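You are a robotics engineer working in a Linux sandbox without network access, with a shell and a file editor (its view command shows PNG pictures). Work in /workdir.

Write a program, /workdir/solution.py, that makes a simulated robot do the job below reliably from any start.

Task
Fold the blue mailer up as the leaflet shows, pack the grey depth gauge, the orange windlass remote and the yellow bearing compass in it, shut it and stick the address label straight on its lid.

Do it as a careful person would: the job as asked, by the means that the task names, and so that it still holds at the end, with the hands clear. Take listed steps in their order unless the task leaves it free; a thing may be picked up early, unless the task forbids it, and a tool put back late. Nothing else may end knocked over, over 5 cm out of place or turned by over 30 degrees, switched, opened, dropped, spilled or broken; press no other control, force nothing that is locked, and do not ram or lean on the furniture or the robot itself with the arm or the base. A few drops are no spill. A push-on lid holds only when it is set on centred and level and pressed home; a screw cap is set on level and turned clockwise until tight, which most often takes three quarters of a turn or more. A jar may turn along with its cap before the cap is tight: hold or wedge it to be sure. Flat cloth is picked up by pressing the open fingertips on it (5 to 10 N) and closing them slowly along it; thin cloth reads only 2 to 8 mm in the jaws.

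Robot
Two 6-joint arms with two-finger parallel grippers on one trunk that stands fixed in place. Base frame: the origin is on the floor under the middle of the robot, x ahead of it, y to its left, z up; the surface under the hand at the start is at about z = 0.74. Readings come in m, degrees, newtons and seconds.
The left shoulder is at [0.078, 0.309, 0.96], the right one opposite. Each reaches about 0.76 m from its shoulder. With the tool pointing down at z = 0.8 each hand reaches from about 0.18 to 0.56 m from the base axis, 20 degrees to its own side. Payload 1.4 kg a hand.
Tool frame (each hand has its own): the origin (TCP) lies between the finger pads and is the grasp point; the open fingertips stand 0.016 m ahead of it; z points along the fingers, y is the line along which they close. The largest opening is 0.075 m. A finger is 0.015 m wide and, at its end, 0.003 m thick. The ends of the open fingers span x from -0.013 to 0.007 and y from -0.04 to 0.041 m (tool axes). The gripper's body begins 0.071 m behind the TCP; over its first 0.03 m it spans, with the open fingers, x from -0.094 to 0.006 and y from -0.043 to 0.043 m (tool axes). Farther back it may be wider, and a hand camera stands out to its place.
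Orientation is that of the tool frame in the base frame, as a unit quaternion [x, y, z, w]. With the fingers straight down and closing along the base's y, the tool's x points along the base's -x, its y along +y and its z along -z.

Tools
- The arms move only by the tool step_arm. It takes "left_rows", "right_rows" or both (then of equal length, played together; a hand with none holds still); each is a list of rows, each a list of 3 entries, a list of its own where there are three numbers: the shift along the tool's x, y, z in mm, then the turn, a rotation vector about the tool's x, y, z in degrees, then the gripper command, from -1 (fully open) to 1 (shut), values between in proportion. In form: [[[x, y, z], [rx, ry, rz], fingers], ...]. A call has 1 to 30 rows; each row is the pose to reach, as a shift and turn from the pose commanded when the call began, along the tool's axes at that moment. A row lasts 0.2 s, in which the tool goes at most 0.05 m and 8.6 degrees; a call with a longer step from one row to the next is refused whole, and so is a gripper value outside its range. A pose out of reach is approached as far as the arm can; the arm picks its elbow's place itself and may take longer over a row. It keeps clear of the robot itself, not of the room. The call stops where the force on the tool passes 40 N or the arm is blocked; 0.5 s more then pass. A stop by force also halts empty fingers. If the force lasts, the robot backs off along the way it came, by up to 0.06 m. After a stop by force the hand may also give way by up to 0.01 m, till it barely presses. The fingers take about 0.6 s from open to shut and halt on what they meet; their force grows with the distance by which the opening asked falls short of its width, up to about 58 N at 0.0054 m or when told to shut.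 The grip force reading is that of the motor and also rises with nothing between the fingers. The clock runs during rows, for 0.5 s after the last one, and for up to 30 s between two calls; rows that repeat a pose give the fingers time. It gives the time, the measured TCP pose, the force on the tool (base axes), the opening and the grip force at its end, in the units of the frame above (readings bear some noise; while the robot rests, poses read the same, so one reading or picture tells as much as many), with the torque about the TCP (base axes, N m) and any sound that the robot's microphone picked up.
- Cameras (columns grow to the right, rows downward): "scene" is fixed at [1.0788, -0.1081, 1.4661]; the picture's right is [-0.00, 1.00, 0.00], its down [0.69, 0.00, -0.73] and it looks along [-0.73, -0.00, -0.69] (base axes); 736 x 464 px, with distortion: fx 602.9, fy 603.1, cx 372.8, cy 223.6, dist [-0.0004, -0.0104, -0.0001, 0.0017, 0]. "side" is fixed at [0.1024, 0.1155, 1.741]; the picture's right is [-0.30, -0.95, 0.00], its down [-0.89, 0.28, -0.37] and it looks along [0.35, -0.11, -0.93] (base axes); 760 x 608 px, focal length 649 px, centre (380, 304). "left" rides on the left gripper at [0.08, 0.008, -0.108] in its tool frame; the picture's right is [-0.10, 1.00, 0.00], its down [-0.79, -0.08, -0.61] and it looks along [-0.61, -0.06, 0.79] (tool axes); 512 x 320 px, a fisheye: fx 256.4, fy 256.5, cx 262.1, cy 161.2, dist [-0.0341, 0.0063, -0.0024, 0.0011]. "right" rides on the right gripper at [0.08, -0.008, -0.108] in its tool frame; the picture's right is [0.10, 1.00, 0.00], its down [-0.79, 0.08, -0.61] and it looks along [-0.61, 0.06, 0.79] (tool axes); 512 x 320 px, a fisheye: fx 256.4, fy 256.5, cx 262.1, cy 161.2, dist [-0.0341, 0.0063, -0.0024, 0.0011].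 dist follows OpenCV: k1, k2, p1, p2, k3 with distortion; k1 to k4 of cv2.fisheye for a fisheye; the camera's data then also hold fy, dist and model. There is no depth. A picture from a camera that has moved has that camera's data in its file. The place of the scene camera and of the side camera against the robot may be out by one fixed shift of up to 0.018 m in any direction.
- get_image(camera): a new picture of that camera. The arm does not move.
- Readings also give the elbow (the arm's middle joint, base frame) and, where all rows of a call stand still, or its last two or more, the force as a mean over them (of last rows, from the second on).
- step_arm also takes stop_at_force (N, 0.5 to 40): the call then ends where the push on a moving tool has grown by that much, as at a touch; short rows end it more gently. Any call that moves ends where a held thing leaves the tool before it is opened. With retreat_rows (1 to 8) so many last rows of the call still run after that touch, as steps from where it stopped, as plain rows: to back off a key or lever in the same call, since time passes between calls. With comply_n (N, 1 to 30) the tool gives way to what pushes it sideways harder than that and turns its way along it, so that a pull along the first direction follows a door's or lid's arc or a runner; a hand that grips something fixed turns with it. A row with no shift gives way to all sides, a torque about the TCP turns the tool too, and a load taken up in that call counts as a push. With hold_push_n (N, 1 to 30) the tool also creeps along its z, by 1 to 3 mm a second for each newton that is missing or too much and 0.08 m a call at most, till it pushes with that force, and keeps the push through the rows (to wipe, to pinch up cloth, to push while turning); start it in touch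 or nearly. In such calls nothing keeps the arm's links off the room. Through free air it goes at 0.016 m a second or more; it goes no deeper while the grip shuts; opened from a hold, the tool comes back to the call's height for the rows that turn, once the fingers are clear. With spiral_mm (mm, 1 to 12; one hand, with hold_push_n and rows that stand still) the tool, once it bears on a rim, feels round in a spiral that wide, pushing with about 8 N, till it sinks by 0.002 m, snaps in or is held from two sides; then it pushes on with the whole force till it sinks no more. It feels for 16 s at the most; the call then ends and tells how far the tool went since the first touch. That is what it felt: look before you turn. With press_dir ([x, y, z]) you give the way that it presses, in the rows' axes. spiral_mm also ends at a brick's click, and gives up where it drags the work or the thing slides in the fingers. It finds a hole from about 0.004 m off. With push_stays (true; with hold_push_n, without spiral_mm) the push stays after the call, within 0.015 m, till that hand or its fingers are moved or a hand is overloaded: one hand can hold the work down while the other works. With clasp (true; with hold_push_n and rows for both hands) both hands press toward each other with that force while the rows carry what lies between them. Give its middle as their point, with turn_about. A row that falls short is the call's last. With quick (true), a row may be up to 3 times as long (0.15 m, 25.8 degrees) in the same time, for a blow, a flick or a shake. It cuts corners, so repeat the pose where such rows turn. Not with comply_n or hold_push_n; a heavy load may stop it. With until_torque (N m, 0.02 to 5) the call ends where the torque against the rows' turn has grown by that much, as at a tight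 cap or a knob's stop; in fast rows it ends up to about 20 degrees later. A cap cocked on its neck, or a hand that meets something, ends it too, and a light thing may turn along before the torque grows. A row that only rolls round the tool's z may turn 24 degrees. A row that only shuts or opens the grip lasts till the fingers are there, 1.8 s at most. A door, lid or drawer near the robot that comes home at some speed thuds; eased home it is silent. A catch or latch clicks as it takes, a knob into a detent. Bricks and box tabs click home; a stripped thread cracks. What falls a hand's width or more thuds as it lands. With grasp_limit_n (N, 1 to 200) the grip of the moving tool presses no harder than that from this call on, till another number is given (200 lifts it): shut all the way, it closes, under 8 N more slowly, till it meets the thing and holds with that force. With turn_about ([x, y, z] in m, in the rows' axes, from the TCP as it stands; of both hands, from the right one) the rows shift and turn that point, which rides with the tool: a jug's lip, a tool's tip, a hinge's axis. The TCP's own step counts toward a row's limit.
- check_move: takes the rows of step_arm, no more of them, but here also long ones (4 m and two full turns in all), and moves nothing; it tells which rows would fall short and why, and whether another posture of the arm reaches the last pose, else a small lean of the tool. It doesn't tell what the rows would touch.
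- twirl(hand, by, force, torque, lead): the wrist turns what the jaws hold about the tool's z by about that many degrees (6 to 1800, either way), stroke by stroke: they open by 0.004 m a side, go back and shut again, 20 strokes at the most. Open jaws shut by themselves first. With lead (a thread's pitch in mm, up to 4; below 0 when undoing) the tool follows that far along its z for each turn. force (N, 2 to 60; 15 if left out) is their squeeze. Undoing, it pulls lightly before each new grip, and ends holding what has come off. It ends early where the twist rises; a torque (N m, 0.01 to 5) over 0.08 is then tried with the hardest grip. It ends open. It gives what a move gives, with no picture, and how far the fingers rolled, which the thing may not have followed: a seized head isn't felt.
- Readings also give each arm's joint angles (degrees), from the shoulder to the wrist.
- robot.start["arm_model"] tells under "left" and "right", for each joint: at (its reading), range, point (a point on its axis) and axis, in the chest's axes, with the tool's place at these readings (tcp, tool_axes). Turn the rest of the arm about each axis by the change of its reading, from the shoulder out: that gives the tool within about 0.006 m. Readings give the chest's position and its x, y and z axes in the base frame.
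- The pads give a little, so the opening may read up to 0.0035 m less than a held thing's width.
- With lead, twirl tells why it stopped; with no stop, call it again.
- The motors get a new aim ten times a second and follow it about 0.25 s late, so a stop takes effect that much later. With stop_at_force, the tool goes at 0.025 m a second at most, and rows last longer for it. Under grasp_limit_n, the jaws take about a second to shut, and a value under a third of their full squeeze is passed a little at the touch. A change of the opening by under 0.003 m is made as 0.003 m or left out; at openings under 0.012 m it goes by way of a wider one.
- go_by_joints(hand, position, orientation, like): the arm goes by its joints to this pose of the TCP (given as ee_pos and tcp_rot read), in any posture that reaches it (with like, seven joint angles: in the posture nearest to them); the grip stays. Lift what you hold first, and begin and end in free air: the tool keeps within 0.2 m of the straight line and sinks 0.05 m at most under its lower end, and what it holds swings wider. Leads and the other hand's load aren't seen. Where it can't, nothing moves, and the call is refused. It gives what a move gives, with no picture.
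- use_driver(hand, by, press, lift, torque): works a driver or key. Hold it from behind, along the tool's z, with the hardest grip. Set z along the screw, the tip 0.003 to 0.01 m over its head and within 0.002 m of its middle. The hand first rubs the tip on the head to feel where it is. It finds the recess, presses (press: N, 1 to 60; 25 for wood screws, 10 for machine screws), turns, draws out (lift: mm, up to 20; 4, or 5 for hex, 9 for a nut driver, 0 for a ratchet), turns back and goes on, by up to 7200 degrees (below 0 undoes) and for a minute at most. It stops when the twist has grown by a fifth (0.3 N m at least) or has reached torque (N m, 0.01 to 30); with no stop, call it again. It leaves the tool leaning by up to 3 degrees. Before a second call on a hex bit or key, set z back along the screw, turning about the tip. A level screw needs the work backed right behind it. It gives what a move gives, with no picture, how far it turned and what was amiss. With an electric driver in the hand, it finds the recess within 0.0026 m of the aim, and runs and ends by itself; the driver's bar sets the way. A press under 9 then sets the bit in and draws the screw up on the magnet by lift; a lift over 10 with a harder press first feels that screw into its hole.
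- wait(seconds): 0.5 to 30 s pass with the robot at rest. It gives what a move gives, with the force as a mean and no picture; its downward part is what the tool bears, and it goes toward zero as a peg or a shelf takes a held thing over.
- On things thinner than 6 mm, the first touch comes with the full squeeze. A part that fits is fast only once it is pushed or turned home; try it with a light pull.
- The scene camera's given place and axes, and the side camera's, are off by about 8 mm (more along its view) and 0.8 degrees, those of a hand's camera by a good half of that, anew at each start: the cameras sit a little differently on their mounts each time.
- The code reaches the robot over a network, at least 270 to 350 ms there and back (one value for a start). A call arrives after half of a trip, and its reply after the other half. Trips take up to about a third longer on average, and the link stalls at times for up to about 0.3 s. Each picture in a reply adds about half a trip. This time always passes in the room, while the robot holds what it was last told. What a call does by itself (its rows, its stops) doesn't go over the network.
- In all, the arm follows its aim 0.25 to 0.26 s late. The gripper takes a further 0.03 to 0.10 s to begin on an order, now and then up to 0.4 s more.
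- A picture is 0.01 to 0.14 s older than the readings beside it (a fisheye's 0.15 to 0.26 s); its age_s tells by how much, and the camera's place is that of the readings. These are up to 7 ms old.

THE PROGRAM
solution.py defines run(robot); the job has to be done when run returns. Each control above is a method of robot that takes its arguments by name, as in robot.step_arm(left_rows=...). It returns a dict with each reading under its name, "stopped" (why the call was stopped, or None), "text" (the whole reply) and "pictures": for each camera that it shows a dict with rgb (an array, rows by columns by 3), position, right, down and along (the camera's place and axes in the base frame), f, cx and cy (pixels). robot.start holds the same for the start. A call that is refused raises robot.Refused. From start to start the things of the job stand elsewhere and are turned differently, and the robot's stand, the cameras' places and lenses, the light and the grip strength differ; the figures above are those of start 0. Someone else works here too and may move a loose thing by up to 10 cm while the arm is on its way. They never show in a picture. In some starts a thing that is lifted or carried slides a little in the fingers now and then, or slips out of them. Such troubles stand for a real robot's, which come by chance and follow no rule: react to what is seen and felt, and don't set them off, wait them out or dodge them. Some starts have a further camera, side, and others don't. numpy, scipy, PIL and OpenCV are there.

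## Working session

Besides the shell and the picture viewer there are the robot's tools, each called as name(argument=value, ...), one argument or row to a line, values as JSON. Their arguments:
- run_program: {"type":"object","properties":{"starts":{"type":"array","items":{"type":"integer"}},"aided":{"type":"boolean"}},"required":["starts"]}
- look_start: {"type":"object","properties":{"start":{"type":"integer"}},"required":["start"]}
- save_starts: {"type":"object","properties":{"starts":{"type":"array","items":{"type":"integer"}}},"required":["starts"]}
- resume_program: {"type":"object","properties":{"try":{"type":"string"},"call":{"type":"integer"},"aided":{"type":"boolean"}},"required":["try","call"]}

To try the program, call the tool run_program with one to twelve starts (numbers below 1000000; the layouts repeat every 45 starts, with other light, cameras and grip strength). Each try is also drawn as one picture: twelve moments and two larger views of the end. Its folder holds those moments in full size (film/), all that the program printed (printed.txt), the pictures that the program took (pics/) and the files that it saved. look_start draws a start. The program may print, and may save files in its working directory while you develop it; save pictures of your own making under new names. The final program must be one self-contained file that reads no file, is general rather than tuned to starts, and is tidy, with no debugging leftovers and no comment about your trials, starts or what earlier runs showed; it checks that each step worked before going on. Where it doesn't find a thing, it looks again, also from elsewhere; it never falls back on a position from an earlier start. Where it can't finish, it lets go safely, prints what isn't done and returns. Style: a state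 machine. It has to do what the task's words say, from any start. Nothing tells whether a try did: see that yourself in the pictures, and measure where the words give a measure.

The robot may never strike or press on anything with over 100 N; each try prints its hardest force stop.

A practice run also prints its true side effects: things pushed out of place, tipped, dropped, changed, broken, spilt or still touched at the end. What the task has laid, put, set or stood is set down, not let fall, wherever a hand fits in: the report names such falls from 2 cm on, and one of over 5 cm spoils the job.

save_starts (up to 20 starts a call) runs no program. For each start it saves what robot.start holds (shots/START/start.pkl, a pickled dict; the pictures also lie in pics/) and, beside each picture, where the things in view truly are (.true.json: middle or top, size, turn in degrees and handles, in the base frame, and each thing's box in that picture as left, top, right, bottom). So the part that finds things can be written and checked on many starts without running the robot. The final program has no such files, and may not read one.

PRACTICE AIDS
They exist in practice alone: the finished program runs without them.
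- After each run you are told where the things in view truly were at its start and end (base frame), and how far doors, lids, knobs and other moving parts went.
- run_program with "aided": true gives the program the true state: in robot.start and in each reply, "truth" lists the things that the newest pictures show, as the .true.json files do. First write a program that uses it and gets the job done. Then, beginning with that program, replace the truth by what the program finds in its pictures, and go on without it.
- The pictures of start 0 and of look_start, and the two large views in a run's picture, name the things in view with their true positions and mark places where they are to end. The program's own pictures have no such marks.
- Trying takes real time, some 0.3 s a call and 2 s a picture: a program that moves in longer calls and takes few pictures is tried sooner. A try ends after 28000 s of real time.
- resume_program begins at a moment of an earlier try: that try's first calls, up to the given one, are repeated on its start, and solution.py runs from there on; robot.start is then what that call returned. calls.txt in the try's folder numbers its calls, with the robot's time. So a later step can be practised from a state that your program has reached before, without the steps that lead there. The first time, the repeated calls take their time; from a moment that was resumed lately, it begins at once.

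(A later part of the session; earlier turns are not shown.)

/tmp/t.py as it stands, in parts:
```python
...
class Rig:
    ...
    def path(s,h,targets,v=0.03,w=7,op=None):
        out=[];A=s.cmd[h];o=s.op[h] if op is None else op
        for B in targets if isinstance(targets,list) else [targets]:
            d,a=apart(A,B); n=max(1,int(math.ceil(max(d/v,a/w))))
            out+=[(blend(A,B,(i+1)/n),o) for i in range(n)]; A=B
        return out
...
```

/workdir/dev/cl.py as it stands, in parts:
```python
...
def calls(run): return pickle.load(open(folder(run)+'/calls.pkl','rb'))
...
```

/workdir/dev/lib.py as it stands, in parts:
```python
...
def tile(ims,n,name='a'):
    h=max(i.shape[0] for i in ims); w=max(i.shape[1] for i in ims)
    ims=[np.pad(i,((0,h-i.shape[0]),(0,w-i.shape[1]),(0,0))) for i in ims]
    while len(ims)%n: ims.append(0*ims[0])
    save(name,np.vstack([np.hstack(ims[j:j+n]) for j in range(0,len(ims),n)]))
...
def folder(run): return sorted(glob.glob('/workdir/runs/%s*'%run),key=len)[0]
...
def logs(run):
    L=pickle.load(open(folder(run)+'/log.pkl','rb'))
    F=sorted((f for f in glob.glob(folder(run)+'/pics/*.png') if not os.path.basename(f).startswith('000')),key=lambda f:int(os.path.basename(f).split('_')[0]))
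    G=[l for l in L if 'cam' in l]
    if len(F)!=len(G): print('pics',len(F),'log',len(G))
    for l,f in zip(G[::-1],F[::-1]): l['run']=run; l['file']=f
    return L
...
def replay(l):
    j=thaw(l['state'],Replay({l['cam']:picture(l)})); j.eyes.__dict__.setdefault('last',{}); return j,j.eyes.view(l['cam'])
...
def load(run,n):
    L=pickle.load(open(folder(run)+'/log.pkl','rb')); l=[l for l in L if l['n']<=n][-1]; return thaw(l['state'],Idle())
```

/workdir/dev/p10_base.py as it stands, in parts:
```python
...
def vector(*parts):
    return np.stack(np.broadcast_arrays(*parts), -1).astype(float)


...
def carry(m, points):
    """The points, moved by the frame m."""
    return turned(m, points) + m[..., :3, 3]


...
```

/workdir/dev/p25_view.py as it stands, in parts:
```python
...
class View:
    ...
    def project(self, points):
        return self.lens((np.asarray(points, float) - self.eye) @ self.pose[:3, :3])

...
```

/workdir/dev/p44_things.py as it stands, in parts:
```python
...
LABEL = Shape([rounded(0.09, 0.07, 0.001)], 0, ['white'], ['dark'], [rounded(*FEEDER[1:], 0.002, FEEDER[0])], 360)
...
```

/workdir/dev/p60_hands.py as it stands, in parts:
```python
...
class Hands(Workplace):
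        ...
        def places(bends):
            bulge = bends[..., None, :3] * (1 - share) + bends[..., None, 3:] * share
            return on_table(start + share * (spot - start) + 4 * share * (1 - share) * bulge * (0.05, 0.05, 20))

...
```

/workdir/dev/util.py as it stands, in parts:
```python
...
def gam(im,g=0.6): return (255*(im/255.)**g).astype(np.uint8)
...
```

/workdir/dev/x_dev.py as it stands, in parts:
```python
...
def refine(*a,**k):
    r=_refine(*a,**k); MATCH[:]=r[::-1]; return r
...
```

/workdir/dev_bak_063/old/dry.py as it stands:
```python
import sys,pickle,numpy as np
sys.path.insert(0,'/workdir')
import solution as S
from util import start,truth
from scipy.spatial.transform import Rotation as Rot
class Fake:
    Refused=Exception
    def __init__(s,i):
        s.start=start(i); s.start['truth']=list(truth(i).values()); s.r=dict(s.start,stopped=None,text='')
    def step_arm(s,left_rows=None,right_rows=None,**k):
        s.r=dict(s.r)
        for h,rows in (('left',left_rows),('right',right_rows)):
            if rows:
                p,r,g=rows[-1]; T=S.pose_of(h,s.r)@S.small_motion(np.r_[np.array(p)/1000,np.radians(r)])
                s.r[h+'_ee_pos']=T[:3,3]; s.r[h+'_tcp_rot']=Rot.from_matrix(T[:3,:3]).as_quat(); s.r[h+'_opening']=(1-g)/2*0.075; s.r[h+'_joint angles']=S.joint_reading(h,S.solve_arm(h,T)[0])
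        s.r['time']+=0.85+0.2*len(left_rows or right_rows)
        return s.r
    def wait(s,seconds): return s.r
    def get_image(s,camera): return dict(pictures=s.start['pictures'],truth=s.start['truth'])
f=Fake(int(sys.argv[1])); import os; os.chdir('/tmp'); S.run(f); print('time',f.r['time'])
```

View /workdir/v/a.png

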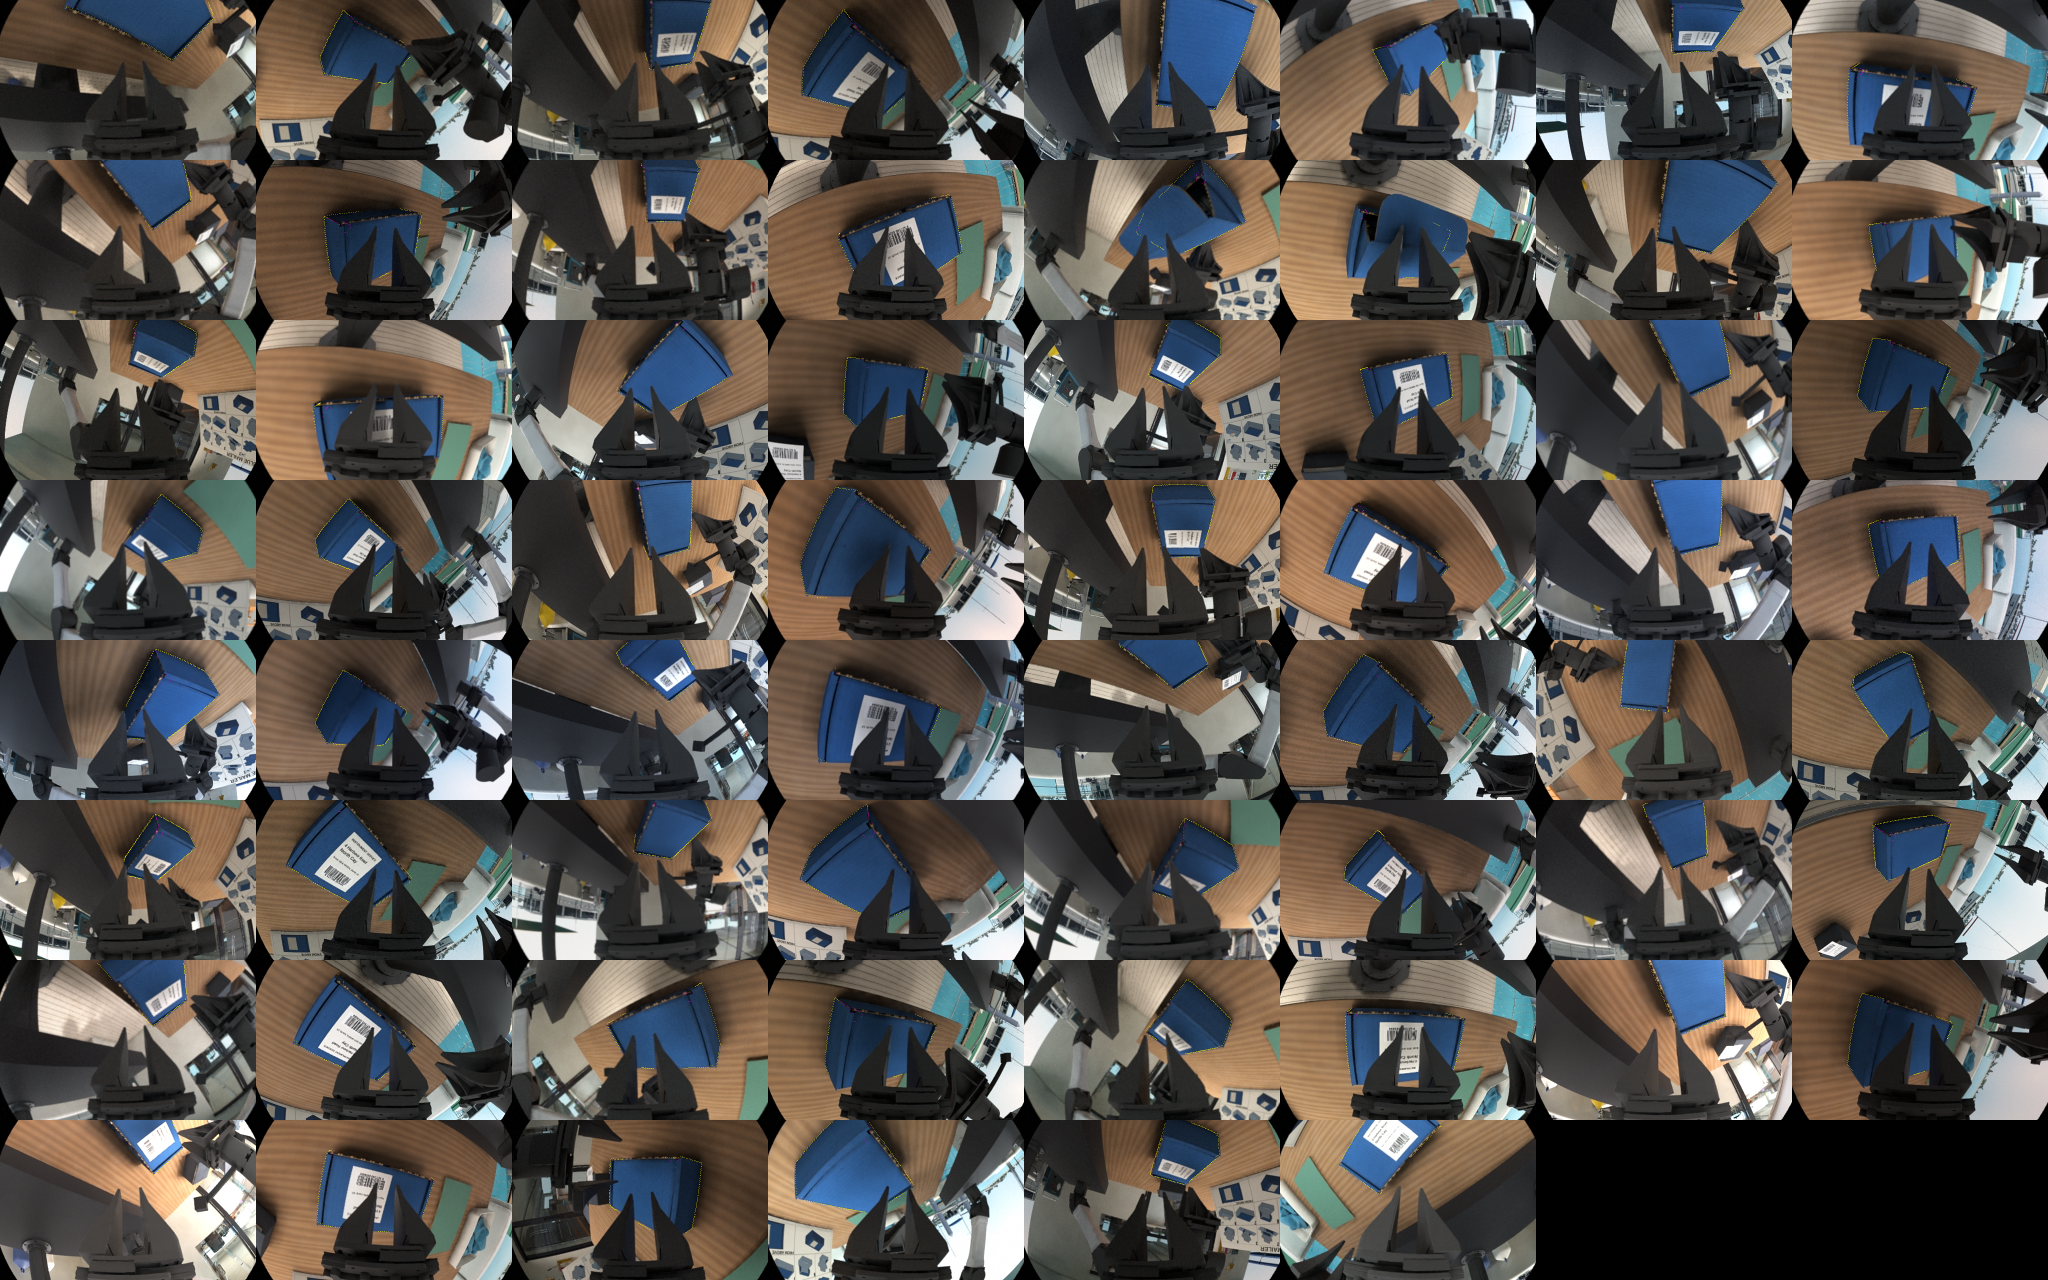

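```bash
cd /workdir/dev; cat > t88.py <<'EOF'
from lib import *
import sys
for run in sorted(glob.glob('/workdir/runs/%s_start*'%sys.argv[1])):
    C=pickle.load(open(run+'/calls.pkl','rb'))
    for k,c in enumerate(C):
        if c['stopped'] and ('left the tool' not in c['stopped'] or len(sys.argv)>2):
            h='left' if 'left hand' in c['stopped'] else 'right'; a=C[k-1]['arms'][h]
            print(os.path.basename(run),c['n'],c['stopped'][:60],c['stack'][1:5],c['line'],c['args'],'before F',a['force'].round(),'op %.1f'%(1000*a['opening']),'->%.1f'%(1000*c['arms'][h]['opening']))
EOF
OMP_NUM_THREADS=1 python3 t88.py 071; cat dry.py; for s in 2 11 31 20; do grep -B3 -A1 "SETBACK" /workdir/runs/071_start$s/trace.txt | grep -v "^--" | cut -c1-190 | grep -A4 -B4 -E "fell short|no free way|shut_lid"; echo; done
```

```text
071_start11 170 stopped in row 3 (right hand): the force on the tool passed  ['move', 'push_over', 'crease_flaps', 'drive'] [2396] {} before F [ 0. -1. -0.] op 0.0 ->0.0
071_start12 1118 stopped in row 2 (right hand): the force on the tool passed  ['move', 'peel_label', 'drive', 'run'] [2928] {'grasp_limit_n': 200} before F [-0.  0.  2.] op 19.9 ->0.4
071_start20 178 stopped in row 1 (left hand): the force on the tool passed i ['move', 'bear', 'push_over', 'crease_flaps'] [2397] {} before F [-10.  23.  22.] op 0.0 ->0.0
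071_start6 375 stopped in row 3 (left hand): the force on the tool passed i ['move', 'push_over', 'fold_front', 'drive'] [2396] {} before F [-0.  1. -1.] op 0.0 ->0.0
from lib import *
import multiprocessing as mp, sys
TH=pickle.load(open('things.pkl','rb')); PEEK=False
class Nobody:
    dry=1
    class Refused(Exception): pass
    def __init__(s,i): s.start=start(i)
def order(s,tool,**k):
    s.robot.n+=1; s.reply=dict(s.reply,stopped=None,text='')
    for h,a in s.arms.items():
        if tool=='step_arm' and h+'_rows' in k:
            a.reading=a.goal.copy(); j=s.robot.job
            a.opening=max(a.grip,a.opening if j.carrier==h and a.grip==0 and j.item else 0)
            if k.get('rate')==1.5: s.clicks+=1
Motion.order=order
_play=Motion.play
def play(s,paths,**k):
    _play(s,paths,**k)
    for h,p in paths.items():
        if p[-1].told!=p[-1].opening: s.arms[h].opening=float(p[-1].opening)
    if k.get('grasp_limit_n')==6: s.clicks+=1
Motion.play=play
class F:
    quality=1
    def shows(s,n): return True
class Dry(Dev):
    def survey(j):
        i=j.i=I[0]; T=truth(i); B,m,L,q,c=TH[i]
        j.mailer=Mailer(on_table((*T['blue mailer']['centre'][:2],T['blue mailer']['yaw']+90))); j.eyes.calibrated=True
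        for h in SIDE:
            v=j.eyes.last[h]=View(j.eyes.robot.start['pictures'][h]); v.camera=h; v.nominal=inverse(j.arms[h].nominal.tool(j.arms[h].reading))@v.pose
        j.eyes.view=lambda c:j.eyes.imagine(c,[j.arms[c].pose],0.02)[0] if c in SIDE else None
        if i in(3,16,21): L=frame(np.eye(3),({3:.69,16:.635,21:.635}[i],-.05,TABLE))
        j.note('board',B); j.note('leaflet',L); t=T['address label']; j.note('label',frame(turn(Z,t['yaw']+90),(*t['centre'][:2],FEEDER_TOP)))
        for n in ITEMS: j.note(n,frame(turn(Z,T[n]['yaw']),(*T[n]['centre'][:2],BOARD_TOP)))
        j.wish=vector(0.385,min(B[1,3]-0.34,-0.06),5)
        if len(sys.argv)>3:
            j.mailer=Mailer(on_table((.37,min(B[1,3]-.25,0),0)),{n:90. for n in NAMES[1:] if 'wing' not in n and n not in('lid','tuck')}|{'front':88,'back':88.5,'left top':80,'right top':80,'left inner':100,'right inner':100}); j.locked=list(SIDE); return 'lock the walls'
        return 'crease the flaps'
    def look(j,views,*a,**k): f=F(); f.views=views; return f
    def sight(j,name,views): j.note(name,j.places[name]); return True
    def check_grip(j,*a): return True
    def check_lid(j): j.unsure={}
    def grasp(j,hand,steps,force=25,thinnest=0): Job.grasp(j,hand,steps,force,-1)
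refine=lambda views,shape,place,*a,**k:(place,1)
freeze=lambda j:None
I=[0]; OUT=[None]
def P(*a): LINES.append(' '.join(str(x) for x in a)); print(LINES[-1],file=OUT[0],flush=True)
import lib; lib.P=P; lib.refine=refine; lib.freeze=freeze; lib.PEEK=False
def one(i):
    I[0]=i; LINES.clear(); t=time.process_time(); OUT[0]=open('/workdir/dev/dry/%d.txt'%i,'w')
    j,state,sets=drive(Nobody(i),cls=Dry,until=sys.argv[2] if len(sys.argv)>2 else 'done',patience=5)
    return '%d %s calls %d slides %d cpu %.0f %s'%(i,state,j.motion.robot.n,sum('slide True' in l for l in LINES),time.process_time()-t,sets)
if __name__=='__main__':
    with mp.Pool(2) as pool:
        for r in pool.imap(one,eval(sys.argv[1])): print(r,flush=True)
   319 look ls q0.77 (0.327 -0.127 20)  | 
   332 look rs q0.77 (0.326 -0.124 20)  | 
  !! 339 None ['right hand out of reach, approached as far as the arm can: row 2 (row 2: the arm would meet the other arm; short by 0.006 m and 2.0 degrees)', "right joints allow a turn abou
  SETBACK 339 the arm fell short of a pose fold_front/push_over/bear/move/play
   347 look rs q0.82 (0.332 -0.122 20) fr=35 LfrE=-8? RfrE=2? | fr 35/42

   180 look ls q0.84 (0.350 -0.013 -11) RbkE=15 | 
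   884 held Rwing=154.6 l op 9.0 lag 3.6 F [-0.  0. 13.] r op 20.1 lag 1.0 F [-1. -2.  1.]
   888 look rs q0.72 (0.370 0.003 -0) Rwing=93? | 
   891 look rsr q0.72 (0.371 0.002 -0) Rwing=91? | 
  SETBACK 891 no free way for the left hand fold_lid_flaps/squeeze_over/verify/measure/gaze/travel
   897 look ls q0.83 (0.369 0.003 -0) Rwing=91 | 

  station 0.9 (0.376 -0.050 20) l 4s
  choose -0.4 r [0.008, 0.025, -40.732, -0.861] [ 1.6  1.6  2.   1.7  2.  -0.4] 7s
  slide False (0.376 -0.050 20) -> (0.366 -0.180 -7)
  SETBACK 863 there is no room for the hands shut_lid/begin/prepare
   868 look ls q0.76 (0.366 -0.180 -7)  | lid 4/0

   187 look ls q0.80 (0.303 -0.141 15) LbkE=13? | 
   610 look lrs q0.68 (0.366 -0.189 -41)  | fr 88/92
# 610 lock the walls t1295 cpu208 | Rinner=22 RfrE=87 fr=92 Ltop=83 Linner=96
  choose 0.5 r [0.034, 0.016, -5.667, -1.018, 37.374, -17.421, -21.145, -41.081] [1.6 2.  2.  1.9 0.8 0.5 0.5 0.9] help 1.1 [-0.04, 0.02, -15.73, -0.17] 3s
  SETBACK 611 no free way for the right hand lock_walls/raise_side/begin/park/travel
   620 look rs q0.66 (0.366 -0.187 -41)  | fr 88/91
# 1044 shut the lid t2174 cpu325 | Rtop=80 Rinner=99 lid=91 Ltop=84 Linner=96 tuck=88
# 1044 open the lid t2174 cpu325 | Rtop=80 Rinner=99 lid=91 Ltop=84 Linner=96 tuck=88
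  choose -0.5 l [-0.038, 0.013, 116.942, 0.01] [ 0.4  2.   2.   1.9  1.2 -0.5  1.   1.1] 1s
```

```bash
cd /workdir/dev; cat > t89.py <<'EOF'
from lib import *
ims=[]; rng=np.random.default_rng(0)
for r in ('071_start12','071_start2','071_start4','071_start36','071_start40','071_start11'):
    L=logs(r); C=pickle.load(open(folder(r)+'/calls.pkl','rb'))
    ns=[c['n'] for c in C if 'peel_label' in c['stack']]
    for l in [l for l in L if ns[0]<l['n']<ns[-1] and l['cam']=='right'][-2:]:
        j,v=replay(l); p,m=refine([v],LABEL,j.places['label'],(0.01,0.01,10),rng,other=('dark','wood'))
        c=v.project(carry(p,(-0.03,0,0))); im=cv2.resize(gam(v.rgb,0.5),None,fx=3,fy=3,interpolation=cv2.INTER_CUBIC)
        for x,col in ((-0.02,(255,0,0)),(-0.03,(0,255,0)),(-0.035,(255,255,0)),(-0.045,(0,255,255))):
            for q in v.project(carry(p,vector(x,np.r_[np.linspace(-0.06,-0.036,5),np.linspace(0.036,0.06,5)],0))): cv2.circle(im,tuple(int(a) for a in (q+0.5)*3-0.5),1,col,-1)
        x,y=(np.clip(3*c,(190,190),(1536-190,960-190))).astype(int); ims.append(im[y-190:y+190,x-190:x+190])
tile(ims,4)
EOF
OMP_NUM_THREADS=1 python3 t89.py
```

```text
(no output)
```

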